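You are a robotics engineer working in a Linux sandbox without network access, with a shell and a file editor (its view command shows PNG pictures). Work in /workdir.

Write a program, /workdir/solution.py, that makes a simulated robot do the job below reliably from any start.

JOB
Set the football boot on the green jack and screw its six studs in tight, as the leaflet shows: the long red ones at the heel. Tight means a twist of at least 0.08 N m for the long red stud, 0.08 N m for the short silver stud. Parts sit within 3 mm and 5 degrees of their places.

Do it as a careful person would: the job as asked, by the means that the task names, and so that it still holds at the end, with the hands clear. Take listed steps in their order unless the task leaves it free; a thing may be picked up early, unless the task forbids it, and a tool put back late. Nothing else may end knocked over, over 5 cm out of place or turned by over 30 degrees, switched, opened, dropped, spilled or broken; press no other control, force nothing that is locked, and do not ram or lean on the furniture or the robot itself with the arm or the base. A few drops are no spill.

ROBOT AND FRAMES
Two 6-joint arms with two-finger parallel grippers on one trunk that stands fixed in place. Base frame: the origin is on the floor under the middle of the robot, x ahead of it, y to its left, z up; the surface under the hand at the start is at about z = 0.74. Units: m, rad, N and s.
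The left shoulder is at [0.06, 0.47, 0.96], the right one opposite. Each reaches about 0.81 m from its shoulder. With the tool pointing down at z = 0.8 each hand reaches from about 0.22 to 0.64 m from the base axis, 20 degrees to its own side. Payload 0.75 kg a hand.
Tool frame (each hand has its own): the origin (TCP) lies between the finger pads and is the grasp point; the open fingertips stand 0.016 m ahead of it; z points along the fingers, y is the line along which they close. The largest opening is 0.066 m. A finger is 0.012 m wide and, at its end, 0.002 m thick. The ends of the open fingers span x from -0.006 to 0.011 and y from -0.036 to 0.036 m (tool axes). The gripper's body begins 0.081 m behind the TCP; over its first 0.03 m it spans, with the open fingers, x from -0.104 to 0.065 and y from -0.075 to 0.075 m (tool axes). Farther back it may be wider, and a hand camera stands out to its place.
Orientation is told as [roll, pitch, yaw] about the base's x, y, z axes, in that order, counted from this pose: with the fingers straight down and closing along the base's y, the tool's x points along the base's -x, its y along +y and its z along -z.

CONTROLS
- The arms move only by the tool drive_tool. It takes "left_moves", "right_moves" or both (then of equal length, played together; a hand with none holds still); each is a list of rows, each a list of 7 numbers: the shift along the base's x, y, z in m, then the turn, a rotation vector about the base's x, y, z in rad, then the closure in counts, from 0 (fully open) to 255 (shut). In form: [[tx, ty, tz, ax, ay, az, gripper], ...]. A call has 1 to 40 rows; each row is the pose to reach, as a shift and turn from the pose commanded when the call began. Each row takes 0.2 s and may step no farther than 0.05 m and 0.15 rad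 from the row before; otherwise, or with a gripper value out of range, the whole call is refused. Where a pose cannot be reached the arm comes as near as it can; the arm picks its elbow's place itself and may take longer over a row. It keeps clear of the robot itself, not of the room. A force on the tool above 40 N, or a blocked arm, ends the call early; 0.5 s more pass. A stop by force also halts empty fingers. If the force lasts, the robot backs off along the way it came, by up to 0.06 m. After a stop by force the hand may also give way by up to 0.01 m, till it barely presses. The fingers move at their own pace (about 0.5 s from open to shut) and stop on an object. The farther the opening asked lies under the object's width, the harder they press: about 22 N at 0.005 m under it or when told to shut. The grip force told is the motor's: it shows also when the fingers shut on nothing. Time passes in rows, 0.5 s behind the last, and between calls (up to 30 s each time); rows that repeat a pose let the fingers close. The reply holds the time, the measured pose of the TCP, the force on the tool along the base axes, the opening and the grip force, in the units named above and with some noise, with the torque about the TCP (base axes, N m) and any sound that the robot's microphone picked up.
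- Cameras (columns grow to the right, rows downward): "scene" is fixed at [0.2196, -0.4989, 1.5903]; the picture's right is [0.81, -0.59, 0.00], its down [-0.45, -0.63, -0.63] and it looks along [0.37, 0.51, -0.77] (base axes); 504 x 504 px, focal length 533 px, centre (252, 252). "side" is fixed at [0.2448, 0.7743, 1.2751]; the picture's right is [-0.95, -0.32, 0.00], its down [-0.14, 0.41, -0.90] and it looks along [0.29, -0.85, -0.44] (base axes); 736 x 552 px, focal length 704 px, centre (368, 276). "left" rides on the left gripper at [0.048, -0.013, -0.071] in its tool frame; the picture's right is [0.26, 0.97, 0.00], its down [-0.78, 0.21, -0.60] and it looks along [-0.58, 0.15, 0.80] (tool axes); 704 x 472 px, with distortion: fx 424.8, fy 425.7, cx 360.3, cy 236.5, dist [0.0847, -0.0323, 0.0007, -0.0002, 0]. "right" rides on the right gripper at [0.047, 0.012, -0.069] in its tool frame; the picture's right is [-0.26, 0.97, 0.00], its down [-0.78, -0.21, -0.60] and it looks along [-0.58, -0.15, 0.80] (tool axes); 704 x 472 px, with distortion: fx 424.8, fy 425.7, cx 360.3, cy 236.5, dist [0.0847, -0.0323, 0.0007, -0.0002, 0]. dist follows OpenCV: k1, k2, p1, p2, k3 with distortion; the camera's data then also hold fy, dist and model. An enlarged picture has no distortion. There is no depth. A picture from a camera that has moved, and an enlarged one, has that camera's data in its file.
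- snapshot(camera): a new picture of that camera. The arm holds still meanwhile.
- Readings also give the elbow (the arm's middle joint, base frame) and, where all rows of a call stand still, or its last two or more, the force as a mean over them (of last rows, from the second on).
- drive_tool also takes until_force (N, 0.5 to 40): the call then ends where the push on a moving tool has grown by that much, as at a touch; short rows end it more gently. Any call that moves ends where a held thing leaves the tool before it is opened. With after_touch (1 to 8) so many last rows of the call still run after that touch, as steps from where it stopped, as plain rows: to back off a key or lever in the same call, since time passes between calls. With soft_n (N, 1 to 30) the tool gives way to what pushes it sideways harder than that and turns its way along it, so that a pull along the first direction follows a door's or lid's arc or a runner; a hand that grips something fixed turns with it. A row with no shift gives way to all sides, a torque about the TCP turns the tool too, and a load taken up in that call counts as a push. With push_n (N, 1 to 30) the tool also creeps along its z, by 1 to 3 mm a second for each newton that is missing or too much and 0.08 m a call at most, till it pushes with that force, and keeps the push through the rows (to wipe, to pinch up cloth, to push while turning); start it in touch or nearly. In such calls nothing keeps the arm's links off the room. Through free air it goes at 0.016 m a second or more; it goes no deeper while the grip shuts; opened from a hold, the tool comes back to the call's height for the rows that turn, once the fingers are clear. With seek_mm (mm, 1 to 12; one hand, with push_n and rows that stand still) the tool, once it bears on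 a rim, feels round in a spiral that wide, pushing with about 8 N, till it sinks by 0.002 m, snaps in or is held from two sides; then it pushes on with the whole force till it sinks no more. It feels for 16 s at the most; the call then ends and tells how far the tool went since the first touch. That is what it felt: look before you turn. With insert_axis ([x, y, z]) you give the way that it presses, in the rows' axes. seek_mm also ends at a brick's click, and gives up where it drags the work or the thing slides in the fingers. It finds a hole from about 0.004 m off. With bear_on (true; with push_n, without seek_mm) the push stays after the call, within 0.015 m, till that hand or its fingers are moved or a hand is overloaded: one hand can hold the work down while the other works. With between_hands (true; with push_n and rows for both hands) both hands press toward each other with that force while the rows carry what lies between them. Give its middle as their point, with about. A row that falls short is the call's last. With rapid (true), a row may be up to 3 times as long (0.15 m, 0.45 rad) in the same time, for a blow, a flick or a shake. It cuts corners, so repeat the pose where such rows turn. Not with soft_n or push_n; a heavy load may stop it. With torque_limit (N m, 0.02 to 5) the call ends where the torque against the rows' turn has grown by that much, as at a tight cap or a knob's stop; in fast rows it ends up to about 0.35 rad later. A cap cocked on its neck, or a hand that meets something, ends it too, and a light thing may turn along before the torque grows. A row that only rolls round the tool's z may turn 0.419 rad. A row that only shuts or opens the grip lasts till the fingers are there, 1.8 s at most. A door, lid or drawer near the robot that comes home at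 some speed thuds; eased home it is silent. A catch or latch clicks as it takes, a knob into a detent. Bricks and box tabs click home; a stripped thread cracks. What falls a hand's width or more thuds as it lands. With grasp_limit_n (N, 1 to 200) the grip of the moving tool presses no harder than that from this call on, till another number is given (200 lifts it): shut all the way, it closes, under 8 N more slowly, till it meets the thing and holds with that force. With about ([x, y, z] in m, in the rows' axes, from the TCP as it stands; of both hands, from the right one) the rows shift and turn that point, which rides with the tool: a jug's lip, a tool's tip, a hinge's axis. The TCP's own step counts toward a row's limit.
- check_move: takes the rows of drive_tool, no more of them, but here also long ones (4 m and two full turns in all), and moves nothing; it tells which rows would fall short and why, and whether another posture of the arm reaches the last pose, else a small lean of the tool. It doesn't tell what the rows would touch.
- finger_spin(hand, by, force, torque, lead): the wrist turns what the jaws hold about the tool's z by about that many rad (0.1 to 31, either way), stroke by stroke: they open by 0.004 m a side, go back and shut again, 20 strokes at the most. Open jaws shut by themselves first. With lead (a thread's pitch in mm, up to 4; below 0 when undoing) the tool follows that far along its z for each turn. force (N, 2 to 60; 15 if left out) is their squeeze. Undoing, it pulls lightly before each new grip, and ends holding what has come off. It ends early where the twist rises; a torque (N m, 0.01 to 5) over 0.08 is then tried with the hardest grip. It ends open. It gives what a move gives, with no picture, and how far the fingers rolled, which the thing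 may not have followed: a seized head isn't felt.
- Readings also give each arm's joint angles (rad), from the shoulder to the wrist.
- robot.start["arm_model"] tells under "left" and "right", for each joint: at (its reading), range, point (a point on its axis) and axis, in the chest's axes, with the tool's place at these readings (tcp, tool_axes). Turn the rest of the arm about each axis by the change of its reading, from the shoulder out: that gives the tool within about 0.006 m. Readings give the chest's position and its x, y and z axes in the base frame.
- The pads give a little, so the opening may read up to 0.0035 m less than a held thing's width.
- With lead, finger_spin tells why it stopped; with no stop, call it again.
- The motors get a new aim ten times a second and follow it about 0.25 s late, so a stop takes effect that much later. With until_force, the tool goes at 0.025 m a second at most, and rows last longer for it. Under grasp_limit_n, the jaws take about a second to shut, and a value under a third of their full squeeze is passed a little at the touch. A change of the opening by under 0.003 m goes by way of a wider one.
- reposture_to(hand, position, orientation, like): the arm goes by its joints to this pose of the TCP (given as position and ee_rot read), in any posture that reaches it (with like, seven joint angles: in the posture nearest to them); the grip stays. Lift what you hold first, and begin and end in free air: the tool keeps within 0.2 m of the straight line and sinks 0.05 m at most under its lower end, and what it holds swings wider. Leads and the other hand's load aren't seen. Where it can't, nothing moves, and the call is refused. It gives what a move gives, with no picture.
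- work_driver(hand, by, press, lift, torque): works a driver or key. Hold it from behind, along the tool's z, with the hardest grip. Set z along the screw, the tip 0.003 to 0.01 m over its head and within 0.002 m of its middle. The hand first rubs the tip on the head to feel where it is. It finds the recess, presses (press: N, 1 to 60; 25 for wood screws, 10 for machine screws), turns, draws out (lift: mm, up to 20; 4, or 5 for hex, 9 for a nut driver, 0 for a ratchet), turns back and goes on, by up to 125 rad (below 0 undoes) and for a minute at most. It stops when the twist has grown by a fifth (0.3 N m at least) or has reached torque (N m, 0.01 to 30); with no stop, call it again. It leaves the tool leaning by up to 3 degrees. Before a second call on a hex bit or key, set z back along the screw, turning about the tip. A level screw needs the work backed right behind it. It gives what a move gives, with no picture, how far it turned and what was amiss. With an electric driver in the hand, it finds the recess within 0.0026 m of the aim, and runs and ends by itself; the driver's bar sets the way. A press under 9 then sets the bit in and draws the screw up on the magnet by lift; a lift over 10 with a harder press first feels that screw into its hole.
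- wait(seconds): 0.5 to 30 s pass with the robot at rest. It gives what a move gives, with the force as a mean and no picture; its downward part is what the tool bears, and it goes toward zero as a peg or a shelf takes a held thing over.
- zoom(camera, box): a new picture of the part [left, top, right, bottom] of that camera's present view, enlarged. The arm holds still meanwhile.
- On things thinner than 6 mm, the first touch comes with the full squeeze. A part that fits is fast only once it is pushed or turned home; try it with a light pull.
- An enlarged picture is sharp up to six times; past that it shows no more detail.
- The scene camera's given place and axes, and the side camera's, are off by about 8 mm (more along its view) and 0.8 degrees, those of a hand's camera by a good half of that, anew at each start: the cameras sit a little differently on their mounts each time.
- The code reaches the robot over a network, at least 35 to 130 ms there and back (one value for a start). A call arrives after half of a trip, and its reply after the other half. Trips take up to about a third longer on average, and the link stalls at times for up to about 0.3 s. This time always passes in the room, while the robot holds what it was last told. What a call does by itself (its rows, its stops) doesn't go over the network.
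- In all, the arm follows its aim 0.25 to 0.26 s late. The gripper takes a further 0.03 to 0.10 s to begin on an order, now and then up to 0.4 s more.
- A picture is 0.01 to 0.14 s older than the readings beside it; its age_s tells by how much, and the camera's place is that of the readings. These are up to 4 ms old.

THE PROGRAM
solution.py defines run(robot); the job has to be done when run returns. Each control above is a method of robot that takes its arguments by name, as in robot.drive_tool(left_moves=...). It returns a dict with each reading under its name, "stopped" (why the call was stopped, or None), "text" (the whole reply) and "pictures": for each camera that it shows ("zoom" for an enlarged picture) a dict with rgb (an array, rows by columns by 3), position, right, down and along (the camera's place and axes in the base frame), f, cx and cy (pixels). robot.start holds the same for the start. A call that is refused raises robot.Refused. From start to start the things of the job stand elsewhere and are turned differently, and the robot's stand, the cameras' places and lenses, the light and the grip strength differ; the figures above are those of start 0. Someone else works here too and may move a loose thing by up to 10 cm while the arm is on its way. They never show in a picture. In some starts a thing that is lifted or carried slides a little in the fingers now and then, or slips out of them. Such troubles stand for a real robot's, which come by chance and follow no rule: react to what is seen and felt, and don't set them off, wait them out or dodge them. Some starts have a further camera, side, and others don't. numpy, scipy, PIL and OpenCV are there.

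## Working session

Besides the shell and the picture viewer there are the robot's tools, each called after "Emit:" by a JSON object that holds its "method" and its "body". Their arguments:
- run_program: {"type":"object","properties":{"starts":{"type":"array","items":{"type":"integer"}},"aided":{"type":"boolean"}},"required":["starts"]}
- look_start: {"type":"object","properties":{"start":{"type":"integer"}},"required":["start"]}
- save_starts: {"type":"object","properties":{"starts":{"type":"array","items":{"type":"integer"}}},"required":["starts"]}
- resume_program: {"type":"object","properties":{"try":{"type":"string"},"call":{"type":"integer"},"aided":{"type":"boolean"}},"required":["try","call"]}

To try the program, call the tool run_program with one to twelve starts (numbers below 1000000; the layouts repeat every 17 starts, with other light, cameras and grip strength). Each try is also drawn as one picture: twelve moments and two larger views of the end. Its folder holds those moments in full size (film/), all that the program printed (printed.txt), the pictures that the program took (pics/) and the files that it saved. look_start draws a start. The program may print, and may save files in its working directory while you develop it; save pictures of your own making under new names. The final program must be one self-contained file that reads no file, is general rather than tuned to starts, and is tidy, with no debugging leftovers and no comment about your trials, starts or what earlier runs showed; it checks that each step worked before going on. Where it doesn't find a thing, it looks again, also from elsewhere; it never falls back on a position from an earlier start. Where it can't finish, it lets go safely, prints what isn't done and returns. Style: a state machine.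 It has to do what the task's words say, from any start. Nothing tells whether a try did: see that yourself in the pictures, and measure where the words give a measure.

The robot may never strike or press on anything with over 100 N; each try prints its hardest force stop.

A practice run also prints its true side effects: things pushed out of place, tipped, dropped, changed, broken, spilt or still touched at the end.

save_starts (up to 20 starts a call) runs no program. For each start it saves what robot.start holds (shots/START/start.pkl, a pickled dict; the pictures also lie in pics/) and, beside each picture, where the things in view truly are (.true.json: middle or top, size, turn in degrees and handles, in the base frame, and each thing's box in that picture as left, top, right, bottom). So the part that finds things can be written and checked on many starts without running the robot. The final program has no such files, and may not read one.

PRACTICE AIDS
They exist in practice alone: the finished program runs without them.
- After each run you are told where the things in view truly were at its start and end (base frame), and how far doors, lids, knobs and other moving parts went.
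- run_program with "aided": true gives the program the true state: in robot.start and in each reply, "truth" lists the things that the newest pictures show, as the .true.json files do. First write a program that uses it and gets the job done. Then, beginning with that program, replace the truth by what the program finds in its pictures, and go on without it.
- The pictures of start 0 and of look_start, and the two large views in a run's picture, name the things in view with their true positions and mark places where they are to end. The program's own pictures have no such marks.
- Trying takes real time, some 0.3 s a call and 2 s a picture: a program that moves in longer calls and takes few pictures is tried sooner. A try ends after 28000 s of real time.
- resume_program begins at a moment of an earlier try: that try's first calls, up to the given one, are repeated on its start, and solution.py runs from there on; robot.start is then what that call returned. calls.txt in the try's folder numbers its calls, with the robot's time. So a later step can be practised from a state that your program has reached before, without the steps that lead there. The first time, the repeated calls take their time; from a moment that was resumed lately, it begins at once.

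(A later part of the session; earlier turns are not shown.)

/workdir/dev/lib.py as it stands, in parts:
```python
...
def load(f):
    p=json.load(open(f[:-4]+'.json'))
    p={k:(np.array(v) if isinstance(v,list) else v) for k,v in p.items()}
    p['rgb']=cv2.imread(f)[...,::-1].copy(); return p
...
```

```bash
cd /workdir && cat src/d_look.py
```

```text
# ---------------------------------------------------------------- looking

class Bench:
    """What is known of the boot, the jack and the stud block, and the ways to look at them."""

    HAND = np.array([[x, y, z] for x, z in ((-0.104, -0.081), (0.075, -0.06), (0, 0.017), (0, -0.2))
                     for y in (-0.06, 0.06)])

    def __init__(self, arms):
        self.arms = arms
        self.survey = Survey(arms)
        self.parts = {}
        self.stock = dict.fromkeys(range(len(SEATS)))
        self.random = np.random.default_rng(0)

    def where(self, name):
        return self.survey.where(self.parts[name])

    def put(self, name, guess, **spread):
        self.parts[name] = self.survey.add_part(guess, **spread)

    def viewpoint(self, arm, points, heading, lean, distance, floor):
        """A pose of the tool, about as wished and over the floor, whose camera sees the points."""
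        count, middle, mount = 6000, points.mean(0), arm.mount()
        off = self.random.normal(size=(count, 4))
        angles = [heading, -lean, 0] + off[:, :3] * [25 * DEG, 12 * DEG, 12 * DEG]
        axes = Rotation.from_euler('ZYZ', angles).as_matrix() @ leaning(0, 0)
        clear = arm.lens.clear_of_fingers(mount, arm.opening, 22)
        aimed = arm.lens.size * self.random.uniform((0.3, 0.2), (0.7, 0.7), (count, 2))
        sight = carry(mount, unit(arm.lens.rays(aimed)) * distance * np.exp(0.25 * off[:, 3:]))
        places = middle - np.einsum('nij,nj->ni', axes, sight)
        in_tool = np.einsum('nji,nkj->nki', axes, points - places[:, None])
        hidden = 1 - sample(clear, arm.lens.pixels(carry(inverse(mount), in_tool)), 0).mean(1)
        hand = places[:, None] + np.einsum('nij,kj->nki', axes, self.HAND)
        stretch = np.linalg.norm(places - HAND_LENGTH * axes[:, :, 2] - arm.shoulder, axis=1)
        other = carry(self.other(arm).tool(), self.HAND)
        room = np.linalg.norm(hand[:, :, None] - other, axis=-1).min((1, 2))
        free = ((hand[..., 2].min(1) > floor) & (hand[..., 0].min(1) > 0.16) & (hand[..., 0].max(1) < 0.64)
                & (room > 0.09) & (stretch > 0.27) & (stretch < EASY_REACH - 0.008))
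        cost = 40 * hidden + (off ** 2).sum(1)
        for k in sorted(np.flatnonzero(free), key=cost.__getitem__)[:60]:
            if arm.solve(pose(places[k], axes[k])) is not None:
                return pose(places[k], axes[k])
        raise Setback(f'the {arm.side} hand finds no place to look from')

    def watchpoint(self, arm, place, heading, worker):
        """A pose of the tool, clear of the working one, that looks flatly at a place about along the heading."""
        options, busy = [], carry(worker, finger_backs(FLATS))[:, None]
        for aside, distance, lean in product(range(-24, 25, 8), (0.18, 0.195, 0.21, 0.24), (48, 53)):
            axes = leaning(heading + aside * DEG, lean * DEG)
            eye = place - distance * turn((heading + aside * DEG) * Z) @ turn(16 * DEG * Y) @ X
            goal = tool_at(eye, axes, arm.mount()[:3, 3])
            joints = arm.solve(goal)
            room = np.linalg.norm(carry(goal, finger_backs(OPEN)) - busy, axis=-1).min()
            if joints is not None and joints[4] > 0.25 and arm.stretch(goal) < EASY_REACH and room > 0.044:
                options.append((abs(aside) + 200 * distance + lean, goal))
        if not options:
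            raise Setback(f'the {arm.side} hand finds no place to watch from')
        return min(options, key=lambda option: option[0])[1]

    def other(self, arm):
        return self.arms[1 - self.arms.index(arm)]

    def look(self, arm, points, aside=0.0, lean=0.0, distance=0.25, floor=TABLE + 0.19):
        heading = arm.bearing(points.mean(0)) + aside
        arm.swing(self.viewpoint(arm, points, heading, lean, distance, floor))
        return arm.snapshot()

    def see_fingers(self, views):
        """Finds how the camera sits on its hand from the outline of the fingers."""
        view, fits = views[-1], []
        bright = np.max([each.rgb.max(2) for each in views], axis=0)
        dark, outline = bright < 0.42 * np.median(bright[20:70, 200:500]), finger_outline(view.gap)
        expected, spread = self.survey.expect(view, None)
        for depth in (0, -8, 8, -16, 16):
            frame = slide_onto(dark, view.lens, pose(depth * MM * Z) @ expected, outline, 60)
            for reach in (22, 12, 6, 3):
                marks = edge_marks(-bright, np.ones_like(dark), view.lens, frame, outline, reach, 8, 0.5)
                frame = marks.fit(view.lens, frame, expected, spread)
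            fits.append((np.sum(np.abs(marks.misfit(view.lens, frame)) < 2), frame, marks))
        fitting, frame, marks = max(fits, key=lambda fit: fit[0])
        note('fingers', view.arm.side, [int(f[0]) for f in fits], to_vector(inverse(expected) @ frame) * 1000)  # dbg
        if fitting >= 36:
            self.survey.add_sighting(view, None, frame, marks)
        return fitting >= 36

    def spot(self, name, views):
        """The rough pose of a part from the view that shows most of it; None if none shows it."""
        if name == 'block':
            return self.spot_block(views)
        colour, height, area = {'boot': (View.cyan, SOLE_ON_BOARD, SOLE_AREA),
                                'jack': (View.dark_green, TABLE + PLATE[2], 4 * PLATE[0] * PLATE[1])}[name]
        seen, guess = max((largest_patch(view, colour(view) & view.clear, height) for view in views),
                          key=lambda patch: patch[0])
        note('spot', name, seen / area, None if guess is None else to_vector(guess))  # dbg
        if seen < 0.2 * area:
            return None
        if guess[1, 1] > 0:
            guess = guess @ pose(axes=turn(np.pi * Z))
        return guess @ pose(-PLATE[2] * Z * (name == 'jack'))

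    def match_studs(self, view, block):
        """The block's pose, in the plane of the given one, that fits its studs, and each seat's spot and colour."""
        plane, seats = block @ pose(STUD_MIDDLE), list(self.stock)
        spots, colours = stud_spots(view, plane)
        shift, pairs = match_pattern(SEATS[seats], view.on_plane(spots, plane)[0], 7 * MM)
        return block @ shift, {seats[seat]: (spots[k], colours[k]) for seat, k in pairs
                               if self.stock[seats[seat]] in (None, colours[k])}

    def spot_block(self, views):
        before = self.where('block') if 'block' in self.parts else pose(BLOCK_TOP * Z)
        block, studs = max((self.match_studs(view, before) for view in views), key=lambda match: len(match[1]))
        note('spot block', len(studs), to_vector(block))  # dbg
        return block if len(studs) >= min(len(self.stock), 4) else None

    def socket_marks(self, view, sole, tolerance, reach=np.inf):
        """The sockets in a view of a sole that lies in the plane of the given pose, and its pose there."""
        spots = socket_spots(view, sole)
        places = view.on_plane(spots, sole)[0]
        near = np.linalg.norm(places[:, None] - SOCKETS, axis=-1).min(1) < reach
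        shift, pairs = match_pattern(SOCKETS, places[near], tolerance)
        sockets, found = np.reshape(pairs, (-1, 2)).astype(int).T
        noise = max(0.15, 0.07 * MM * view.lens.focal[0] / np.linalg.norm((view.camera() - sole)[:3, 3]))
        return Marks.spots(SOCKETS[sockets], spots[near][found], noise), sole @ shift

    def sight(self, view, name, frame, marks, **spread):
        """Adds a sighting of a part, which counts as moved if it is not where it was."""
        surprise = self.survey.surprise(view, self.parts[name], frame, marks)
        note('sight', name, view.arm.side, len(marks.points), 'surprise %.1f' % surprise, 'misfit %.2f' % np.std(marks.misfit(view.lens, frame)), to_vector(inverse(self.survey.expect(view, self.parts[name])[0]) @ frame) * 1000)  # dbg
        if surprise > 9:
            before, now = self.where(name), view.camera() @ frame
            swivel = heading_of(now[:3, 1]) - heading_of(before[:3, 1])
            self.put(name, pose([*now[:2, 3], before[2, 3]], turn(swivel * Z) @ before[:3, :3]), **spread)
            if self.survey.surprise(view, self.parts[name], frame, marks) > 9:
                return False
        self.survey.add_sighting(view, self.parts[name], frame, marks)
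        return True

    def see_boot(self, view, least=5, reach=np.inf):
        """Adds a sighting of the boot if so many sockets show within reach of their places."""
        marks, sole = self.socket_marks(view, self.where('boot'), 14 * MM, reach)
        if len(marks.points) < 2 * least:
            note('boot not seen', len(marks.points) // 2)  # dbg
            return False
        spread = self.survey.expect(view, self.parts['boot'])[1] + MOVED
        frame = inverse(view.camera()) @ sole
        frame = marks.fit(view.lens, frame, frame, spread)
        return np.abs(marks.misfit(view.lens, frame)).max() < 6 and self.sight(view, 'boot', frame, marks)

    def boot_near(self, view, guess, least=4):
        """The pose of a boot that need not be level, if it shows near the guessed pose; else None."""
        spread = np.diag([0.02, 0.02, 0.02, 0.2, 0.1, 0.1]) ** 2
        for tolerance in (16 * MM, 4 * MM):
            marks, sole = self.socket_marks(view, guess, tolerance)
            if len(marks.points) < 2 * least:
                return None
            frame = inverse(view.camera()) @ sole
            frame = marks.fit(view.lens, frame, frame, spread)
            guess = view.camera() @ frame
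        note('held boot', len(marks.points) // 2, 'misfit %.2f' % np.abs(marks.misfit(view.lens, frame)).max())  # dbg
        return guess if np.sort(np.abs(marks.misfit(view.lens, frame)))[2 * least - 1] < 4 else None

    def see_tilted_boot(self, view):
        """Takes the boot in anew when it does not stand level, as after a fall."""
        guess = self.where('boot')
        for roll in (0, -35 * DEG, 35 * DEG):
            boot = self.boot_near(view, guess @ pose(axes=turn(roll * Y)), 5)
            if boot is not None:
                self.put('boot', boot, tilt=0.05)
                return self.see_boot(view)
        return False

    def see_block(self, view):
        """Finds the block by the studs that it should still hold; tells whether they show."""
        block, studs = self.match_studs(view, self.where('block'))
        if len(studs) < min(len(self.stock), 3 if all(self.stock.values()) else 6):
            note('block not seen', list(studs))  # dbg
            return False
        frame = inverse(view.camera()) @ block
        points = SEATS[list(studs)] + STUD_MIDDLE
        pixels = view.lens.pixels(carry(frame, points)) + [
            spot - hull_centre(view.lens.pixels(carry(frame, SEATS[seat] + coloured_part(colour))))
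            for seat, (spot, colour) in studs.items()]
        marks = Marks.spots(points, pixels, 0.4 * MM * view.lens.focal[0] / carry(frame, points)[:, 2].mean())
        frame = marks.fit(view.lens, frame, frame, self.survey.expect(view, self.parts['block'])[1] + MOVED)
        fits = np.abs(marks.misfit(view.lens, frame)).max() < 6
        if not (fits and self.sight(view, 'block', frame, marks, height=0.002)):
            note('block does not fit', marks.misfit(view.lens, frame))  # dbg
            return False
        self.stock.update({seat: colour for seat, (_, colour) in studs.items()})
        return True

    def see_detail(self, close_up, name, detail, edges_of):
        """Adds a sighting of a stud or a socket, at the given pose on its part, if it shows about there."""
        view, frame = close_up.view, self.where(name) @ detail
        score, shift = close_up.lay(edges_of, frame, 7 * MM)
        scale = np.linalg.norm(close_up.slope(frame[:3, 3])[0])
        marks = Marks.spots(detail[None, :3, 3], close_up.pixels(frame[None, :3, 3]) + shift, 0.25 * MM * scale)
        expected, spread = self.survey.expect(view, self.parts[name])
        frame = marks.fit(view.lens, expected, expected, spread + np.diag([1, 1, 1, 0, 0, 0]) * 0.01 ** 2)
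        surprise = self.survey.surprise(view, self.parts[name], frame, marks)
        note('detail', name, view.arm.side, 'score %.2f surprise %.1f' % (score, surprise), shift / scale * 1000)  # dbg
        if score < 0.22 or surprise > 9:
            return False
        self.survey.add_sighting(view, self.parts[name], frame, marks)
        return True

    def see_stud(self, close_up, seat):
        """Adds a sighting of the stud in a seat of the block; gives its pose, or None if it does not show."""
        edges_of = partial(whole_stud_edges, self.stock[seat])
        stud = max((pose(SEATS[seat], turn(angle * DEG * Z)) for angle in range(-30, 30, 6)),
                   key=lambda stud: close_up.lay(edges_of, self.where('block') @ stud, 7 * MM)[0])
        return self.where('block') @ stud if self.see_detail(close_up, 'block', stud, edges_of) else None

    def see_jack(self, view):
        """Adds a sighting of the jack if its outline shows; from a rough pose, the plate is fitted first."""
        expected, spread = self.survey.expect(view, self.parts['jack'])
        starts, reaches, fits = [expected], (6, 3), []
        if np.trace(spread[:3, :3]) > (2 * MM) ** 2:
            outline, reaches = jack_outline(inverse(expected)[:3, 3]), (25, 25, 18, 8, 5, 3)
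            starts = [slide_onto(view.dark_green(), view.lens, expected @ pose(axes=turn(swivel * Z)), outline, 75)
                      for swivel in (0, -0.15, 0.15, -0.3, 0.3) if swivel ** 2 < 4 * spread[5, 5]]
        for frame in starts:
            for reach in reaches:
                outline = (plate_outline if reach > 10 else jack_outline)(inverse(frame)[:3, 3])
                marks = edge_marks(view.green - 1.15 * view.red, view.clear, view.lens, frame, outline, reach, 4, 0.6)
                frame = marks.fit(view.lens, frame, expected, spread)
            fits.append((np.sum(np.abs(marks.misfit(view.lens, frame)) < 2), frame, marks))
        fitting, frame, marks = max(fits, key=lambda fit: fit[0])
        note('jack', view.arm.side, [int(f[0]) for f in fits], len(marks.points), 'surprise %.1f' % (self.survey.surprise(view, self.parts['jack'], frame, marks) if fitting > 10 else 0), to_vector(inverse(expected) @ frame) * 1000)  # dbg
        if fitting < 45 or self.survey.surprise(view, self.parts['jack'], frame, marks) > 9:
            note('jack not seen')  # dbg
            return False
        self.survey.add_sighting(view, self.parts['jack'], frame, marks)
        return True
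```

```bash
cd /workdir && sed -n 1,360p src/e_job.py
```

```text
# ---------------------------------------------------------------- the job

class Job:
    """The state machine. A state is a method that returns the next one; after a setback comes the remedy."""

    PATIENCE = 10

    def __init__(self, robot):
        self.link = Link(robot)
        self.left, self.right = Arm(self.link, 'left'), Arm(self.link, 'right')
        self.remedy, self.setbacks = self.look_round, 0
        self.bench = self.views = None
        # The boot: whether it is on the jack, the tool's pose on it, and how it hangs over the pin.
        self.on_jack, self.roll = False, 0.0
        self.grasp = self.way_out = self.pitch = self.hole = None
        # The studs: the steps to come, how high they stand in the sockets, and which are tight.
        self.steps, self.heights, self.tight = [], {}, set()
        # The present step: its hand, ends and attitude, the stud's pose in the hand, and the stroke's progress.
        self.arm = self.source = self.target = self.seat = self.heading = self.lean = None
        self.in_hand = self.stroke = self.turned = None

    def run(self, state):
        while state:
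            checkpoint(self, state)  # dbg
            try:
                state = state()
            except (Setback, np.linalg.LinAlgError) as setback:
                note('SETBACK', setback); tb(); ts()  # dbg
                print(f'{state.__name__}: {setback}')
                self.setbacks += 1
                state = self.remedy if self.setbacks < self.PATIENCE else self.give_up

    # ------------------------------------------------------------ getting about

    def parking_place(self, arm):
        return pose([0.3, 0.36 * arm.outward, TABLE + 0.29], leaning(0, 0))

    def park(self, arm):
        if np.linalg.norm(arm.miss(self.parking_place(arm))) > 0.03:
            arm.swing(self.parking_place(arm))
        if arm.adrift:
            arm.reposture(self.parking_place(arm))

    def withdraw(self, arm):
        """Takes a hand up off the work, clear of the boot on the jack, and parks it."""
        tool = arm.tool()
        rise = TABLE + SOLE_ON_JACK + 0.06 - carry(tool, TIP)[2]
        if rise > 0:
            arm.line(pose(rise * Z + 0.2 * rise * unit(arm.shoulder - tool[:3, 3])) @ tool, 0.05)
        self.park(arm)

    def sweep(self, arm, ahead):
        """Pictures of an arm's half of the table."""
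        views = []
        for heading in (0, -45, 15):
            arm.swing(pose([ahead, 0.23 * arm.outward, TABLE + 0.3], leaning(heading * DEG * arm.outward, 0)))
            views.append(arm.snapshot())
        return views

    def search(self, name, arm):
        """Takes in the rough pose of a part; after each setback it is sought from other places."""
        arm.opening = OPEN
        guess = self.bench.spot(name, self.views or self.sweep(arm, (0.34, 0.4, 0.28)[self.setbacks % 3]))
        if guess is None:
            raise Setback(f'the {name} is not seen')
        self.bench.put(name, guess, height=0.002)

    def look_round(self):
        """Sweeps both cameras over the table, which also shows how they sit on the hands."""
        self.bench, self.views = Bench([self.left, self.right]), []
        for arm in self.bench.arms:
            arm.reposture(pose([0.32, 0.26 * arm.outward, TABLE + 0.3], leaning(0, 0)))
        for arm in self.bench.arms:
            views = self.sweep(arm, (0.32, 0.37, 0.27)[self.setbacks % 3])
            if not self.bench.see_fingers(views):
                raise Setback(f'the {arm.side} camera does not show its fingers')
            self.views += views
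        return self.find_jack

    def find_jack(self):
        """Looks at the jack until each camera has two sightings that agree."""
        bench = self.bench
        self.search('jack', self.right)
        for arm in (self.right, self.left):
            self.park(bench.other(arm))
            seen = 0
            for aside, lean in ((0, 0), (20, 10), (-15, 5), (10, 20)):
                corners = carry(bench.where('jack'), BOLTS * [1.4, 1.15, 1])
                if seen < 2:
                    seen += bench.see_jack(bench.look(arm, corners, aside * DEG * arm.outward, lean * DEG, 0.33))
            if seen < 2:
                raise Setback(f'the {arm.side} camera does not make out the jack')
        return self.find_boot

    # ------------------------------------------------------------ the boot

    def seated(self):
        return self.bench.where('jack') @ pose(SOLE_ON_JACK * Z)

    def roll_of(self, boot):
        return to_vector(inverse(self.seated()) @ boot)[3:] @ ROLL_AXIS

    def over_jack(self):
        return np.linalg.norm((self.left.tool() - self.seated())[:2, 3]) < 0.12

    def find_boot(self):
        bench, self.remedy = self.bench, self.recover_boot
        self.search('boot', self.left)
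        self.views, seen = [], []
        for aside, lean, distance in ((0, 0, 0.3), (25, 20, 0.24), (-20, 5, 0.22), (-35, 35, 0.22)):
            view = bench.look(self.left, carry(bench.where('boot'), SOCKETS), aside * DEG, lean * DEG, distance)
            seen.append(bench.see_boot(view) or bench.see_tilted_boot(view))
        if not (seen[-1] or sum(seen) > 1):
            raise Setback("the boot's sockets are not made out")
        if tilt_of(bench.where('boot')) > 50 * DEG:
            self.remedy = self.give_up
            raise Setback('the boot lies on its side')
        return self.reach_for_boot

    def boot_grasp(self):
        """The tool's pose where the boot balances, leaning sideways only as far as the reach asks."""
        for sideways in np.arange(8, 22, 2) * DEG:
            axes = turn(sideways * Y)
            grasp = tool_at(BALANCE_EDGE + axes @ (MM * np.array([30.7, 0, -7])), axes @ leaning(90 * DEG, LEAN))
            soles = self.bench.where('boot'), pose(0.02 * Z) @ self.seated()
            if max(self.left.stretch(sole @ grasp) for sole in soles) < EASY_REACH - 0.02:
                break
        return grasp, axes[:, 2]

    def reach_for_boot(self):
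        """Comes down over the waist, where the boot is narrowest, and checks that it is still there."""
        arm, bench, self.remedy = self.left, self.bench, self.recover_boot
        boot = bench.where('boot')
        self.grasp, self.way_out = self.boot_grasp()
        at_waist = pose(-14 * MM * Y) @ self.grasp
        for move, height, sockets in ((arm.swing, 0.08, 3), (arm.line, 0.05, 2)):
            move(bench.where('boot') @ pose(height * self.way_out) @ at_waist)
            seen = bench.see_boot(arm.snapshot(), sockets, 20 * MM)
            if not seen or apart(bench.where('boot'), boot, SOCKETS) > 6 * MM:
                raise Setback('the boot is no longer where it was')
        arm.line(bench.where('boot') @ at_waist, 0.04)
        arm.line(bench.where('boot') @ self.grasp, 0.02)
        arm.settle(bench.where('boot') @ self.grasp, MM, 1.5 * MM, 5)
        if np.linalg.norm(arm.miss(bench.where('boot') @ self.grasp)) > 4 * MM:
            raise Setback('the fingers do not get down beside the boot')
        arm.grip(0)
        if not arm.holds(BOOT_GAPS):
            raise Setback('the fingers are not round the boot')
        self.grasp = inverse(bench.where('boot')) @ arm.tool()
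        return self.watch_boot if self.over_jack() else self.lift_boot

    def lift_boot(self):
        """Lifts the boot. If it is too far out for the shoulder's strength, its heel is first drawn nearer."""
        arm, boot = self.left, self.bench.where('boot')
        for angle in np.arange(0, 15, 2) * DEG:
            start = boot @ about(TOE_REST, angle * Z) @ self.grasp
            if arm.strain(arm.plan([start])[0], BOOT_WEIGHT) < SHOULDER_LIFTS - 0.2 * self.setbacks:
                break
        if angle:
            arm.line(start, 0.02, free=False)
            st(arm, 'swivelled %.0f' % (angle / DEG)); tb()  # dbg
        start, arm.load = arm.tool(), BOOT_WEIGHT
        arm.line(pose(0.03 * Z) @ start, 0.02)
        if (arm.tool() - start)[2, 3] < 0.015:
            arm.line(start, 0.02, free=False)
            arm.grip(OPEN)
            raise Setback('the boot does not come up')
        arm.line(pose((SOLE_ON_BOARD + 0.095 - boot[2, 3]) * Z) @ start, 0.06)
        return self.carry_boot

    def carry_boot(self):
        arm, seated = self.left, self.seated()
        arm.swing(pose(0.055 * Z + 0.015 * unit(arm.shoulder - seated[:3, 3])) @ seated @ self.grasp, 0.35)
        return self.watch_boot

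    def held_boot(self):
        """The held boot's pose in the jack's frame, as the right camera sees it."""
        boot = self.bench.boot_near(self.right.snapshot(), self.left.tool() @ inverse(self.grasp))
        if boot is None:
            raise Setback('the boot is not seen in the hand')
        self.grasp = inverse(boot) @ self.left.tool()
        self.left.point = carry(inverse(self.grasp), LAST_HOLE)
        boot = inverse(self.bench.where('jack')) @ boot
        self.hole = carry(boot, LAST_HOLE) - PIN_TOP
        note('boot in jack', to_vector(boot) * 1000, 'hole-pin', self.hole * 1000, 'tip in boot', carry(self.grasp, TIP) * 1000)  # dbg
        return boot

    def hole_over_pin(self, height):
        """The tool's pose that has the last's hole so high over the pin."""
        for roll in np.arange(4) * DEG:
            boot = tool_at(PIN_TOP + PIN_AIM + height * Z, turn(self.pitch * X) @ turn(roll * Y), LAST_HOLE)
            goal = self.bench.where('jack') @ boot @ self.grasp
            if self.left.stretch(goal) < EASY_REACH - 0.006:
                break
        return goal

    def watch_boot(self):
        """Puts the right camera over the jack, and brings the boot down near the pin."""
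        arm, bench = self.left, self.bench
        points = np.vstack([carry(pose(0.055 * Z) @ self.seated(), SOCKETS), carry(self.seated(), SOCKETS),
                            carry(bench.where('jack'), BOLTS)])
        bench.see_jack(bench.look(self.right, points, 0, 0, 0.33, TABLE + 0.27))
        self.pitch = np.clip(np.arcsin(self.held_boot()[2, 1]), -2 * DEG, 5 * DEG)
        arm.load = BOOT_WEIGHT
        if self.hole[2] > 20 * MM:
            arm.line(self.hole_over_pin(12 * MM), 0.02)
            self.held_boot()
        # Out here the shoulder could not lift the boot again, so it keeps still.
        arm.usable[1] = 0
        return self.align_boot

    def align_boot(self):
        """Brings the last's hole over the pin."""
        arm = self.left
        if self.hole[2] < 0:
            arm.settle(pose((6 * MM - self.hole[2]) * Z) @ arm.tool(), 3 * MM, 3 * MM, 3)
        for _ in range(3):
            arm.settle(self.hole_over_pin(6 * MM), 0.8 * MM, 3 * MM, 4)
            self.held_boot()
            if np.linalg.norm((self.hole - PIN_AIM)[:2]) < 1.3 * MM:
                break
        return self.feel_for_pin

    def tremble(self, shift, rows):
        """Shifts the held boot with a tremor, which keeps it from sticking on the pin."""
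        arm = self.left
        step, _ = next(arm.steps(pose(shift) @ arm.tool()))
        row = np.arange(1, rows + 1)[:, None]
        arm.follow(arm.joints() + row / rows * step + np.sin(row * np.pi / 3) * [0, 0, 0, 0, 0, 0.008], free=False)
        self.held_boot()

    def feel_for_pin(self):
        """Lowers the boot, and steers it off the pin's round top until the pin is in."""
        for _ in range(4):
            self.tremble(self.bench.where('jack')[:3, :3] @ (PIN_IN - self.hole), 24)
            if np.linalg.norm(self.hole[:2]) > 4 * MM:
                break
            if self.hole[2] < -4.5 * MM:
                return self.lower_boot
        raise Setback('the pin does not enter the last')

    def lower_boot(self):
        arm = self.left
        arm.usable[1] = 1
        for _ in range(4):
            left_to_go = (arm.tool() - self.seated() @ self.grasp)[2, 3]
            if left_to_go < 2.5 * MM:
                break
            self.tremble(-(left_to_go + 3 * MM) * Z, 18)
        arm.load, arm.point = 0, TIP
        boot = arm.tool() @ inverse(self.grasp)
        arm.line(rolled(boot, -self.roll_of(boot)) @ self.grasp, 0.02, free=False)
        arm.grip(OPEN)
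        arm.line(pose(self.seated()[:3, :3] @ (0.05 * self.way_out - 0.01 * Y)) @ arm.tool(), 0.03)
        return self.check_boot

    def check_boot(self):
        """Looks at the boot on the jack with both cameras, which also fits both arms to its sockets."""
        bench, seen = self.bench, 0
        bench.put('boot', self.seated(), tilt=0.05)
        for arm in bench.arms:
            self.park(bench.other(arm))
            arm.opening = OPEN
            for wish in ((0, 10 * DEG, 0.26), (0, 35 * DEG, 0.2)):
                view = bench.look(arm, carry(self.seated(), SOCKETS), *wish, TABLE + 0.21)
                seen += bench.see_boot(view)
                bench.see_jack(view)
        note('seated', seen, to_vector(inverse(self.seated()) @ bench.where('boot')) * 1000, 'jack', to_vector(bench.where('jack')) * 1000); tb()  # dbg
        if seen < 2:
            raise Setback('the boot is not seen on the jack')
        self.roll = self.roll_of(bench.where('boot'))
        level = rolled(bench.where('boot'), -self.roll)
        if apart(level, self.seated(), [LAST_HOLE, TOE_REST]) > 3 * MM:
            self.park(self.right)
            self.remedy = self.reach_for_boot
            raise Setback('the boot does not sit right on the jack')
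        if abs(self.roll) > LEVEL / 2:
            self.park(self.right)
            bench.put('boot', level)
            self.remedy = self.level_boot
            raise Setback('the boot leans on the jack')
        self.on_jack, self.setbacks = True, 0
        return self.plan_studs

    def recover_boot(self):
        """Goes on from wherever the boot is now: in the hand, on the jack or on its board."""
        arm, self.views = self.left, []
        if arm.holds(BOOT_GAPS):
            if self.over_jack():
                return self.watch_boot
            self.put_down(arm)
        arm.usable[1], arm.load, arm.point = 1, 0, TIP
        at_jack = self.over_jack()
        arm.grip(OPEN)
        self.park(self.right)
        self.withdraw(arm)
        return self.check_boot if at_jack else self.find_boot

    # ------------------------------------------------------------ fetching a stud

    def socket(self):
        return self.bench.where('boot') @ pose(SOCKETS[self.target])

    def start_heading(self, arm, socket):
        return arm.bearing(carry(self.bench.where('boot'), SOCKETS[socket])) + STROKE / 2

    def least_lean(self, arm, socket, heading):
        """How far a hand has to lean to reach a socket with ease."""
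        place = carry(self.bench.where('boot'), SOCKETS[socket] + 5 * MM * Z)
        return next((lean for lean in np.arange(LEAN, FULL_LEAN, 2 * DEG)
                     if arm.stretch(tool_at(place, leaning(heading, lean), TIP_NEAR)) < EASY_REACH - 0.006), FULL_LEAN)

    def plan_studs(self):
        """Lists the steps as a hand, a source and a socket; from a socket to itself means screwing in.

        Only the right hand reaches the block, and only the left one can turn the heel's studs. So these go by way
        of a socket that both reach. If that is in the forefoot, they wait loose in the heel until their turn.
        """
        left, right = self.left, self.right

        def fit(*sockets):
            return [step for socket in sockets for step in ((right, 'silver', socket), (right, socket, socket))]

        if self.least_lean(right, NEAR_HEEL, self.start_heading(left, NEAR_HEEL) + STROKE) < FULL_LEAN:
            self.steps = [*fit(FAR_BALL, NEAR_BALL, FAR_TOE, NEAR_TOE),
                          (right, 'red', NEAR_HEEL), (left, NEAR_HEEL, FAR_HEEL), (left, FAR_HEEL, FAR_HEEL),
                          (right, 'red', NEAR_HEEL), (left, NEAR_HEEL, NEAR_HEEL)]
        else:
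            self.steps = [*fit(FAR_BALL, FAR_TOE, NEAR_TOE),
                          (right, 'red', NEAR_BALL), (left, NEAR_BALL, FAR_HEEL),
                          (right, 'red', NEAR_BALL), (left, NEAR_BALL, NEAR_HEEL),
                          *fit(NEAR_BALL), (left, NEAR_HEEL, NEAR_HEEL), (left, FAR_HEEL, FAR_HEEL)]
        return self.begin_step

    def begin_step(self):
        if not self.steps:
            return self.finish
        self.arm, self.source, self.target = self.steps[0]
        self.remedy = self.recover_stud
        if self.source in self.heights:
            self.face(self.source)
            return self.come_round_stud
        self.face(self.target)
        return self.find_block

    def face(self, socket):
        """Makes a socket the target. A red stud is set there with its flats as the left hand wants them."""
        arm = self.arm
        self.target, self.heading, self.stroke = socket, self.start_heading(arm, socket), STROKE
        if self.source == 'red':
            self.heading = self.start_heading(self.left, socket) + STROKE
        elif arm is self.right and self.least_lean(arm, socket, self.heading) > 55 * DEG:
            self.heading, self.stroke = self.heading - (STROKE - SHORT_STROKE) / 2, SHORT_STROKE
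        if self.in_hand is None:
            self.lean = self.least_lean(arm, socket, self.heading)
        note('face', arm.side, self.source, socket, 'heading %.0f lean %.0f stroke %.0f' % (self.heading / DEG, self.lean / DEG, self.stroke / DEG))  # dbg

    def step_done(self):
        self.steps, self.setbacks = self.steps[1:], 0
```

```bash
cd /workdir && sed -n 361,700p src/e_job.py
```

```text
    def look_at_block(self, *wish):
        seats = carry(self.bench.where('block'), SEATS[list(self.bench.stock), None] + ring(15 * MM, 6 * MM, 4))
        return self.bench.see_block(self.bench.look(self.right, seats.reshape(-1, 3), *wish, TABLE + 0.2))

    def find_block(self):
        """Looks for the block where it was last, then farther round; drawing a stud may have shifted it."""
        bench, self.right.opening = self.bench, OPEN
        if 'block' in bench.parts:
            bench.put('block', bench.where('block'), height=0.001)
            if self.look_at_block(30 * DEG, 10 * DEG, 0.25):
                return self.reach_for_stud
        self.search('block', self.right)
        if not any([self.look_at_block(0, 0, 0.27), self.look_at_block(45 * DEG, 20 * DEG, 0.22)]):
            raise Setback('the studs are not made out in their block')
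        return self.reach_for_stud

    def stud_grasp(self):
        """A seat and a heading at which the right hand has room to take a stud; after a setback, another."""
        arm, stock, block, options = self.right, self.bench.stock, self.bench.where('block'), []
        tops = carry(block, [SEATS[seat] + STUD_HEIGHT[colour] * Z for seat, colour in stock.items()])
        for seat, sixth in product(stock, range(6)):
            place, heading = carry(block, SEATS[seat]), heading_of(block[:3, 1]) + sixth * STROKE
            aside = wrapped(heading - arm.bearing(place))
            if stock[seat] == self.source and 0 < aside < 100 * DEG:
                goal = tool_at(place, leaning(heading, self.lean), TIP_NEAR)
                joints = arm.solve(goal)
                if joints is not None and arm.stretch(goal) < EASY_REACH:
                    sight = np.linspace(place, carry(goal, arm.mount()[:3, 3]), 3)[1:, None]
                    room = np.linalg.norm(sight - tops, axis=-1).min()
                    merit = min(room / 0.04, 1) + min(joints[4] / 0.5, 1) - 0.2 * abs(aside - 50 * DEG)
                    options.append((merit, seat, heading))
        if not options:
            raise Setback(f'no {self.source} stud is within reach')
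        good = sorted((option for option in options if option[0] > max(options)[0] - 0.2), reverse=True)
        note('grasp', np.array(good[self.setbacks % len(good)]), len(good))  # dbg
        return good[self.setbacks % len(good)][1:]

    def reach_for_stud(self):
        """Comes down round a stud in the block, checking on the way that it is still there."""
        arm, bench = self.right, self.bench
        self.seat, heading = self.stud_grasp()

        def over(height):
            place = carry(bench.where('block'), SEATS[self.seat] + height * Z)
            return tool_at(place, leaning(heading, self.lean), TIP_NEAR)

        arm.opening, arm.point = CLEAR_OF_STUD, TIP_NEAR
        arm.swing(over(0.18))
        arm.line(pose(-14 * MM * turn(heading * Z)[:, 0]) @ over(26 * MM))
        for height in (12 * MM, 2.5 * MM):
            stud = bench.see_stud(arm.close_up(carry(over(7 * MM), TIP_NEAR)), self.seat)
            if stud is None:
                raise Setback('the stud is no longer where it was')
            note('stud turned', wrapped(heading_of(stud[:3, 1]) - heading, STROKE) / DEG)  # dbg
            heading += wrapped(heading_of(stud[:3, 1]) - heading, STROKE)
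            arm.home_in(over(height), 1.2 * MM, 1.5 * MM)
        self.take_stud(carry(bench.where('block'), SEATS[self.seat]))
        arm.line(over(0.18))
        return self.carry_stud

    def take_stud(self, place):
        """Shuts the fingers on the stud that stands here and draws it out of its hole."""
        arm = self.arm
        arm.grip(0)
        if not arm.holds(STUD_GAPS):
            raise Setback('the fingers are not on the flats of a stud')
        tool = arm.tool()
        self.in_hand = inverse(tool) @ pose(place, turn(heading_of(tool[:3, 1]) * Z))
        self.in_hand[1, 3] = 0
        self.heights.pop(self.source, None)
        self.face(self.steps[0][2])
        arm.line(pose(15 * MM * Z) @ tool, 0.012)

    def stud_over(self, height):
        """The tool's pose that has the held stud upright, with its tip so high over the socket."""
        self.arm.point = carry(self.in_hand, STUD_TIP)
        stud = tool_at(self.socket()[:3, 3] + height * Z, turn((self.heading + np.pi / 2) * Z), STUD_TIP)
        return stud @ inverse(self.in_hand)

    def carry_stud(self):
        """Brings the stud over its socket, and the other hand to where it sees both from the side."""
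        arm, watcher = self.arm, self.bench.other(self.arm)
        arm.swing(self.stud_over(0.04))
        arm.line(self.stud_over(13 * MM), 0.03)
        across = (85, 70, 100)[self.setbacks % 3] * DEG * arm.outward
        goal = self.bench.watchpoint(watcher, self.socket()[:3, 3], self.heading + across, self.stud_over(5 * MM))
        watcher.opening = OPEN
        watcher.swing(pose(0.03 * Z - 0.05 * goal[:3, 2]) @ goal)
        watcher.line(goal)
        arm.home_in(self.stud_over(7 * MM), 2 * MM, 2 * MM)
        return self.set_stud

    def watch_stud(self):
        """Where the held stud's tip is from the socket, as both cameras see it."""
        socket, tool = self.socket(), self.arm.tool()
        close_ups = [arm.close_up(socket[:3, 3] + 7 * MM * Z) for arm in self.bench.arms]
        stud = stud_at_socket(close_ups, socket, tool @ self.in_hand)
        overlay(close_ups, socket, stud)  # dbg
        if stud is None:
            raise Setback('the stud is not seen over its socket')
        self.in_hand = inverse(tool) @ stud
        note('tip', (carry(stud, STUD_TIP) - socket[:3, 3]) * 1000, 'tilt', stud[:2, 2] / DEG, 'in hand', (carry(self.in_hand, STUD_TIP) - TIP_NEAR) * 1000)  # dbg
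        return carry(stud, STUD_TIP) - socket[:3, 3]

    def set_stud(self):
        """Lowers the stud until both cameras show its tip in the socket."""
        arm = self.arm
        self.watch_stud()
        for _ in range(8):
            arm.home_in(self.stud_over(3 * MM), 0.8 * MM, 1.2 * MM, 4)
            arm.arrive(self.stud_over(-2.5 * MM), 8 * MM)
            tip = self.watch_stud()
            if np.linalg.norm(tip[:2]) < 0.8 * MM and tip[2] < -0.45 * MM:
                self.withdraw(self.bench.other(arm))
                return self.start_thread if self.steps[1] == (arm, self.target, self.target) else self.leave_stud
        raise Setback('the stud does not go into its socket')

    def let_stud_stand(self, turned):
        self.arm.grip(ROUND_STUD)
        self.bench.stock.pop(self.seat, None)
        self.arm.point, self.in_hand, self.turned = TIP_NEAR, None, turned
        self.heights[self.target] = THREAD_LENGTH - PITCH * turned / (2 * np.pi)
        self.step_done()

    def leave_stud(self):
        """Leaves the stud standing loose in its socket."""
        self.let_stud_stand(0)
        self.withdraw(self.arm)
        return self.begin_step

    def come_round_stud(self):
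        """Brings the open fingers down round the stud that stands in the socket."""
        arm = self.arm
        self.turned = self.lengthwise()
        arm.opening, arm.point = CLEAR_OF_STUD, TIP_NEAR
        arm.swing(pose(0.05 * Z) @ self.round_stud(self.turned))
        arm.line(pose(20 * MM * Z) @ self.round_stud(self.turned), 0.04)
        for height in (10 * MM, 0):
            self.bench.see_detail(arm.close_up(self.socket()[:3, 3] + 7 * MM * Z), 'boot',
                                  pose(SOCKETS[self.target]), boss_edges)
            arm.home_in(pose(height * Z) @ self.round_stud(self.turned), 0.8 * MM, 1.5 * MM)
        self.stud_height()
        return self.screw_stud if self.target == self.steps[0][2] else self.pass_stud_on

    def pass_stud_on(self):
        self.take_stud(self.socket()[:3, 3] + self.heights[self.target] * Z)
        self.arm.line(pose(0.02 * Z) @ self.arm.tool())
        return self.carry_stud

    # ------------------------------------------------------------ screwing a stud in

    def start_thread(self):
        """Gives the stud its first stroke before the fingers let go of it."""
        start, place = self.stud_over(-1.5 * MM), self.socket()[:3, 3]
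        self.arm.glide([about(place, -share * self.stroke * Z) @ start for share in (0, *eased(12))])
        self.let_stud_stand(self.stroke)
        self.stud_height()
        return self.screw_stud

    def round_stud(self, turned):
        """The tool's pose with the fingers at the stud's flats, so far into a stroke."""
        place = self.socket()[:3, 3] + (2.8 * MM + 0.7 * max(self.heights[self.target], 0)) * Z
        return tool_at(place, leaning(self.heading - turned, self.lean), TIP_NEAR)

    def lengthwise(self):
        """The end of the stroke at which the fingers point more along the boot."""
        along = heading_of(self.socket()[:3, 1])
        return min((0, self.stroke), key=lambda turned: abs(wrapped(self.heading - turned - along, np.pi)))

    def turn_to(self, turned):
        shares = eased(int(abs(turned - self.turned) / self.stroke * 6) + 3)
        self.arm.glide([self.round_stud(self.turned + share * (turned - self.turned)) for share in (0, *shares)])
        self.turned = turned

    def new_grip(self):
        """Opens the fingers, swings back to the start of the stroke and shuts them there; gives their gap."""
        arm = self.arm
        if self.turned:
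            if not arm.opening:
                arm.grip(ROUND_STUD)
            self.turn_to(0)
            arm.allow_for(0.35 * arm.miss(self.round_stud(0)))
        miss = arm.miss(self.round_stud(0))
        if np.linalg.norm(miss[:2]) > 1.6 * MM or abs(miss[2]) > 2 * MM:
            arm.home_in(self.round_stud(0), 1.2 * MM, 1.5 * MM)
        gap = arm.grip(0)
        note('grip %.2f' % (self.heights[self.target] * 1000), miss * 1000, 'gap %.1f' % (gap * 1000))  # dbg
        if gap < STUD_GAPS[0]:
            raise Setback('the fingers are not on the flats of a stud')
        return gap

    def stud_height(self):
        """How far the stud's hexagon stands over its socket, seen between the open fingers."""
        socket = self.socket()
        close_up = self.arm.close_up(socket[:3, 3] + 5 * MM * Z)
        stud = stud_in_socket(close_up, socket, self.heights[self.target])
        overlay([close_up], socket, stud)  # dbg
        if stud is None:
            raise Setback('the stud is not seen in its socket')
        note('height', (stud - socket)[:3, 3] * 1000, 'expected %.2f' % (self.heights[self.target] * 1000), 'off', close_up.offset / 12.4)  # dbg
        self.heights[self.target] = (stud - socket)[2, 3]
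        return self.heights[self.target]

    def screw_stud(self):
        """Makes whole strokes until the stud is nearly down. What a short one lacks, the next grip makes up."""
        height = self.heights[self.target]
        strokes = min(int(np.ceil((height - 0.5 * MM) / (PITCH / 6))), 10)
        if strokes < 3:
            return self.tighten_stud
        for _ in range(strokes):
            self.new_grip()
            self.turn_to(self.stroke)
            self.heights[self.target] -= PITCH / 6
        self.arm.grip(ROUND_STUD)
        if self.stud_height() > height - 0.3 * strokes * PITCH / 6:
            raise Setback('the stud does not go down')
        return self.screw_stud

    def tighten_stud(self):
        """Turns on in small steps until the stud stands and its hexagon prises the fingers apart.

        That takes their squeeze times the width of a flat, about 0.2 N m.
        """
        arm = self.arm
        for _ in range(12):
            gap = self.new_grip()
            for turned in self.stroke * np.arange(1, 5) / 4:
                self.turn_to(turned)
                note('step', arm.gap() * 1000, arm.read('moment'), arm.read('grasp_force'))  # dbg
                if arm.gap() > gap + 0.5 * MM:
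                    arm.grip(CLEAR_OF_STUD)
                    self.heights[self.target] = 0
                    return self.check_stud
                gap = min(gap, arm.gap())
        raise Setback('the stud does not get tight')

    def check_stud(self):
        """Tightening rolls the boot; a light pinch on the stud brings it back. Then the stud must show down."""
        arm = self.arm
        self.turn_to(self.lengthwise())
        arm.home_in(self.round_stud(self.turned), 0.6 * MM, 2 * MM, 4)
        arm.grip(0, 6)
        arm.grip(CLEAR_OF_STUD)
        if abs(self.stud_height()) > 0.6 * MM:
            raise Setback('the stud does not show down on its socket')
        tb(); ts()  # dbg
        self.tight.add(self.target)
        self.step_done()
        self.withdraw(arm)
        return self.inspect_boot

    # ------------------------------------------------------------ keeping the work in order

    def free_arm(self):
        return self.right if self.left.holds(STUD_GAPS) else self.left

    def inspect_boot(self):
        """Sees whether the boot still stands level on the jack."""
        arm, boot = self.free_arm(), self.bench.where('boot')
        arm.opening = OPEN
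        view = self.bench.look(arm, carry(boot, SOCKETS), -35 * DEG * arm.outward, 20 * DEG, 0.2, TABLE + 0.22)
        roll = boot_roll(CloseUp(view), boot, self.heights)
        if roll is None:
            raise Setback('the boot is not made out on the jack')
        self.roll = roll
        if abs(roll) > LEVEL:
            self.remedy = self.level_boot
            raise Setback('the boot has rolled on the jack')
        self.park(arm)
        return self.begin_step if self.in_hand is None else self.carry_stud

    def level_boot(self):
        """Takes the boss of a socket between the fingers and guides it back to its place."""
        arm, boot = self.free_arm(), self.bench.where('boot')
        self.remedy = self.recover_stud if self.on_jack else self.recover_boot
        for socket, aside in ((NEAR_HEEL, 45 * DEG), (NEAR_HEEL, 20 * DEG), (NEAR_BALL, 20 * DEG)):
            place = carry(boot, SOCKETS[socket] - 3.5 * MM * Z)
            heading = arm.bearing(place) - aside * arm.outward
            lean = self.least_lean(arm, socket, heading)
            if lean < FULL_LEAN:
                break
        level = tool_at(place + turn(heading * Z) @ (1.5 * MM * X), leaning(heading, lean), TIP_NEAR)
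        start = rolled(boot, self.roll) @ inverse(boot) @ level
        arm.opening, arm.point = CLEAR_OF_STUD, TIP_NEAR
        arm.swing(pose(0.05 * Z) @ start)
        arm.line(pose(0.02 * Z) @ start, 0.04)
        for height in (10 * MM, 0):
            arm.home_in(pose(height * Z) @ start, 1.5 * MM, MM, 4)
        arm.grip(2 * BOSS_RADIUS + 1.5 * MM)
        arm.glide(between(start, level, 0.01, TIP_NEAR))
        arm.grip(0, 6)
        note('levelled', arm.miss(level) * 1000, arm.gap())  # dbg
        arm.grip(CLEAR_OF_STUD)
        self.withdraw(arm)
        return self.inspect_boot if self.on_jack else self.check_boot

    def recover_stud(self):
        """Goes on from wherever the stud is now: in the hand, in its socket or in the block."""
        arm = self.arm
        self.withdraw(self.bench.other(arm))
        if self.in_hand is None or not arm.holds(STUD_GAPS):
            self.in_hand = None
            arm.grip(CLEAR_OF_STUD)
        self.withdraw(arm)
        return self.inspect_boot

    # ------------------------------------------------------------ ending

    def put_down(self, arm):
        """Lowers what a hand holds until it rests on something."""
        start, arm.load = arm.tool(), 0
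        for depth in np.arange(0.01, carry(start, TIP)[2] - TABLE - 0.005, 0.01):
            goal = pose(-depth * Z) @ start
            arm.line(goal, 0.04, free=False)
            if arm.miss(goal)[2] < -0.012:
                break

    def give_up(self):
        for arm in self.bench.arms:
            with suppress(Setback):
                if self.in_hand is not None and arm.holds(STUD_GAPS):
                    self.withdraw(arm)
                    self.put_down(arm)
                elif arm.holds(BOOT_GAPS):
                    self.put_down(arm)
            with suppress(Setback):
                arm.grip(OPEN)
                self.withdraw(arm)
        return self.finish

    def finish(self):
        undone = ['the boot is not set level on the jack'] * (not self.on_jack or bool(abs(self.roll) > LEVEL))
        undone += [f'no tight stud at the {name}' for k, name in enumerate(SOCKET_NAMES) if k not in self.tight]
        print(f'Not done: {"; ".join(undone)}.' if undone else 'Done: the boot is on the jack, with six tight studs.')


def run(robot):
    job = Job(robot)
    job.run(job.look_round)
```

```bash
cd /workdir && cat > tmp/mnt.py <<'E'
import glob,pickle,numpy as np,sys
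sys.path.insert(0,'dev')
from scipy.spatial.transform import Rotation as R
M={'left': [0.04823, -0.01276, -0.07021, -0.54403, -0.41814, 1.26401],'right': [0.04786, 0.01282, -0.07003, -0.44838, -0.5819, 1.75895]}
rows=[]
for f in sorted(glob.glob('shots/*/start.pkl'),key=lambda s:int(s.split('/')[1])):
    s=pickle.load(open(f,'rb')); r=[]
    for side in M:
        p=s['pictures'][side]
        A=R.from_matrix(np.array([p['right'],p['down'],p['along']]).T).as_matrix()@R.from_rotvec(M[side][3:]).as_matrix().T
        r+=list(1000*(A.T@(np.array(p['position'])-s[side+'_position'])-M[side][:3]))
    rows.append(r); print(f.split('/')[1],np.round(r,1),np.round([np.linalg.norm(r[:3]),np.linalg.norm(r[3:])],1))
E
python tmp/mnt.py; cat dev/ed.py; cat build.py; ls runs | tail -5
```

```text
0 [ 0.6 -0.3 -0.2 -1.7  0.1  1.7] [0.7 2.4]
1 [ 0.5  1.2  0.1 -0.4 -0.2  0.2] [1.3 0.5]
2 [-0.9  0.5 -0.1  0.3 -0.9 -0.2] [1.1 1. ]
3 [ 0.9 -0.1 -0.1  0.1  0.4 -0.2] [0.9 0.4]
4 [ 1.   0.6  0.7 -0.3  0.4 -0. ] [1.3 0.5]
5 [ 0.5  0.6  0.1 -0.6 -0.3 -0.1] [0.8 0.7]
6 [-0.1 -1.   0.3  0.9  0.7  0.1] [1.1 1.1]
7 [-0.9 -0.2 -0.2  0.6 -0.8 -0. ] [0.9 1. ]
8 [-0.1 -1.1  0.3  0.8  0.4  0.1] [1.1 0.9]
9 [-1.2  0.1  0.1  0.6 -0.9  0.1] [1.2 1.1]
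10 [ 0.  -1.2  0.   0.9  0.3 -0.4] [1.2 1. ]
11 [-0.1  0.9 -0.2 -0.5 -0.6 -0.3] [1.  0.8]
12 [-0.7  0.5  0.  -0.1 -0.6 -0.3] [0.8 0.7]
13 [ 0.3  1.  -0.1 -0.9 -0.1 -0.1] [1.1 0.9]
14 [ 0.5 -0.4  0.   0.   0.5 -0.1] [0.6 0.5]
15 [-0.4 -0.9  0.2  1.2  0.4  0.3] [1.  1.3]
16 [ 0.7 -0.4  0.1  0.   0.8 -0.1] [0.8 0.8]
17 [ 0.6  0.2 -0.1 -0.3  0.1 -0.3] [0.7 0.4]
18 [ 0.6  0.7 -0.  -0.6 -0.4  0.3] [0.9 0.7]
19 [ 0.3  0.9  0.5 -0.7 -0.1 -0.3] [1.1 0.7]
20 [ 0.5  0.4 -0.3 -0.4  0.  -0.2] [0.7 0.4]
21 [-1.3  0.2  0.2  0.5 -0.7 -0.1] [1.3 0.9]
22 [-1.3  0.1  0.1  1.1 -0.8  0.2] [1.3 1.3]
23 [ 0.5  0.8  0.4 -0.5  0.1  0.1] [1.  0.5]
24 [ 0.7 -0.5 -0.3  0.5  0.5 -0.1] [0.8 0.7]
25 [-0.2  1.4  0.3 -0.3 -1.   0.2] [1.4 1. ]
26 [ 0.6 -0.7  0.2  0.2  0.8  0. ] [1.  0.9]
27 [-0.7  0.7  0.1 -0.  -1.1  0. ] [1.  1.1]
28 [-0.6  0.7 -0.2 -0.2 -0.5 -0.2] [0.9 0.6]
29 [ 0.1  1.3 -0.1 -0.7  0.  -0. ] [1.3 0.7]
30 [-0.5 -0.5 -0.2  1.1  0.2  0.1] [0.8 1.2]
31 [ 0.3 -0.6 -0.1 -0.2  0.2 -0.2] [0.7 0.3]
32 [-1.3  0.3  0.4  0.2 -0.8 -0.1] [1.4 0.8]
33 [-0.1  1.  -0.1 -0.1 -0.5 -0.1] [1.  0.5]
39 [ 0.4 -0.4 -0.3  0.3  0.6 -0.1] [0.6 0.7]
1005 [-0.2  1.2  0.2 -0.7 -0.9 -0.2] [1.2 1.1]
1700 [-0.6  0.5 -0.3 -5.4 -2.2  7.4] [0.9 9.4]
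1701 [ 0.5 -0.5  0.   0.3  1.1 -0.1] [0.7 1.1]
3400 [-0.  -0.8 -0.1  0.4  0.5 -0.3] [0.8 0.7]
5100 [-1.  -0.6 -0.1  0.9  0.1 -0.1] [1.1 0.9]
7001 [-0.6  1.  -0.1  0.  -0.6  0.1] [1.2 0.6]
7102 [ 0.4 -0.6 -0.2 -0.1  0.7 -0.2] [0.7 0.7]
7203 [ 0.6  0.   0.1 -0.2  0.5 -0.2] [0.6 0.6]
7304 [ 0.7 -0.6  0.   0.1  0.3  0.2] [0.9 0.4]
7405 [-0.7  0.9 -0.  -0.3 -0.8  0. ] [1.2 0.8]
7506 [-0.4 -0.8  0.2  0.6  0.4 -0.1] [0.9 0.7]
7607 [-1.   0.5  0.2  0.4 -0.9  0.1] [1.2 1. ]
7708 [-0.4 -0.7  0.2  0.8 -0.1 -0.2] [0.9 0.8]
7809 [ 0.8 -0.1 -0.  -0.3  0.5 -0.4] [0.8 0.7]
7910 [ 0.5 -0.9  0.   0.2  0.4  0. ] [1.1 0.4]
8011 [ 1.2  0.   0.3 -0.3  0.6 -0.1] [1.2 0.6]
8112 [-1.3  0.3  0.1  0.2 -0.9 -0.1] [1.3 0.9]
8213 [ 0.5 -0.1 -0.2 -0.2  0.2 -0.2] [0.6 0.3]
8314 [ 0.1 -1.  -0.3  0.8  0.3  0.2] [1.  0.8]
8415 [-0.2 -1.  -0.3  0.9  0.2  0. ] [1.  0.9]
8516 [ 0.2 -1.   0.   2.7  1.   1.5] [1.  3.2]
500005 [ 0.6  0.  -0.5 -0.4  0.5 -0.3] [0.8 0.6]
import re
def swap(path, name, new):
    """replace def/class `name` (any indentation) by new text"""
    path='/workdir/src/'+path
    s=open(path).read(); ms=list(re.finditer(r'^( *)(def|class) '+name+r'\b',s,re.M)); assert len(ms)==1,(name,len(ms)); m=ms[0]; ind=len(m.group(1))
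    lines=s[m.start():].splitlines(True); n=1; last=1
    while n<len(lines) and (not lines[n].strip() or len(lines[n])-len(lines[n].lstrip())>ind):
        n+=1
        if lines[n-1].strip(): last=n
    if new.strip(): open(path,'w').write(s[:m.start()]+new.strip('\n')+'\n'+''.join(lines[last:]))
    else: open(path,'w').write(s[:m.start()]+''.join(lines[n:]))
def rep(path,a,b,count=1):
    path='/workdir/src/'+path; s=open(path).read(); assert s.count(a)==count,(a,s.count(a)); open(path,'w').write(s.replace(a,b))
"""build.py [final] [from=RUN:CALL[:STATE]] [stop=STATE[:N]] [exp=FILE]"""
import sys, glob, pickle, base64, re
opt = dict((a + '=').split('=')[:2] for a in sys.argv[1:])
src = ''.join(open(f).read().rstrip('\n') + '\n\n\n' for f in sorted(glob.glob('/workdir/src/*.py'))).rstrip('\n') + '\n'
if 'final' in opt:
    src = ''.join(l for l in src.splitlines(True) if not l.rstrip().endswith('# dbg'))
else:
    src += open('/workdir/dev/harness.py').read()
    resume = None
    if 'from' in opt:
        run, call, state = (opt['from'] + ':').split(':')[:3]
        cps = pickle.load(open(f'/workdir/runs/{run}/cps.pkl', 'rb'))
        c = [c for c in cps if c[0] == int(call)]
        c = ([x for x in c if x[1] == state] or c)[0]
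        G = {'__name__': 'lib'}; exec(open('/workdir/dev/lib.py').read(), G); c = (c[0], c[1], G['refresh'](c[2]))
        resume = (c[0], state or c[1], base64.b64encode(c[2]).decode()); print('resume', run, resume[:2])
    src += f'_RESUME = {resume!r}\n_STOP = {opt.get("stop")!r}\n'
    if 'exp' in opt: src += open(opt['exp']).read()
compile(src, 'solution.py', 'exec')
open('/workdir/solution.py', 'w').write(src)
054_start1885
054_start400016
055_start1737
056_start1737
057_start1700
```

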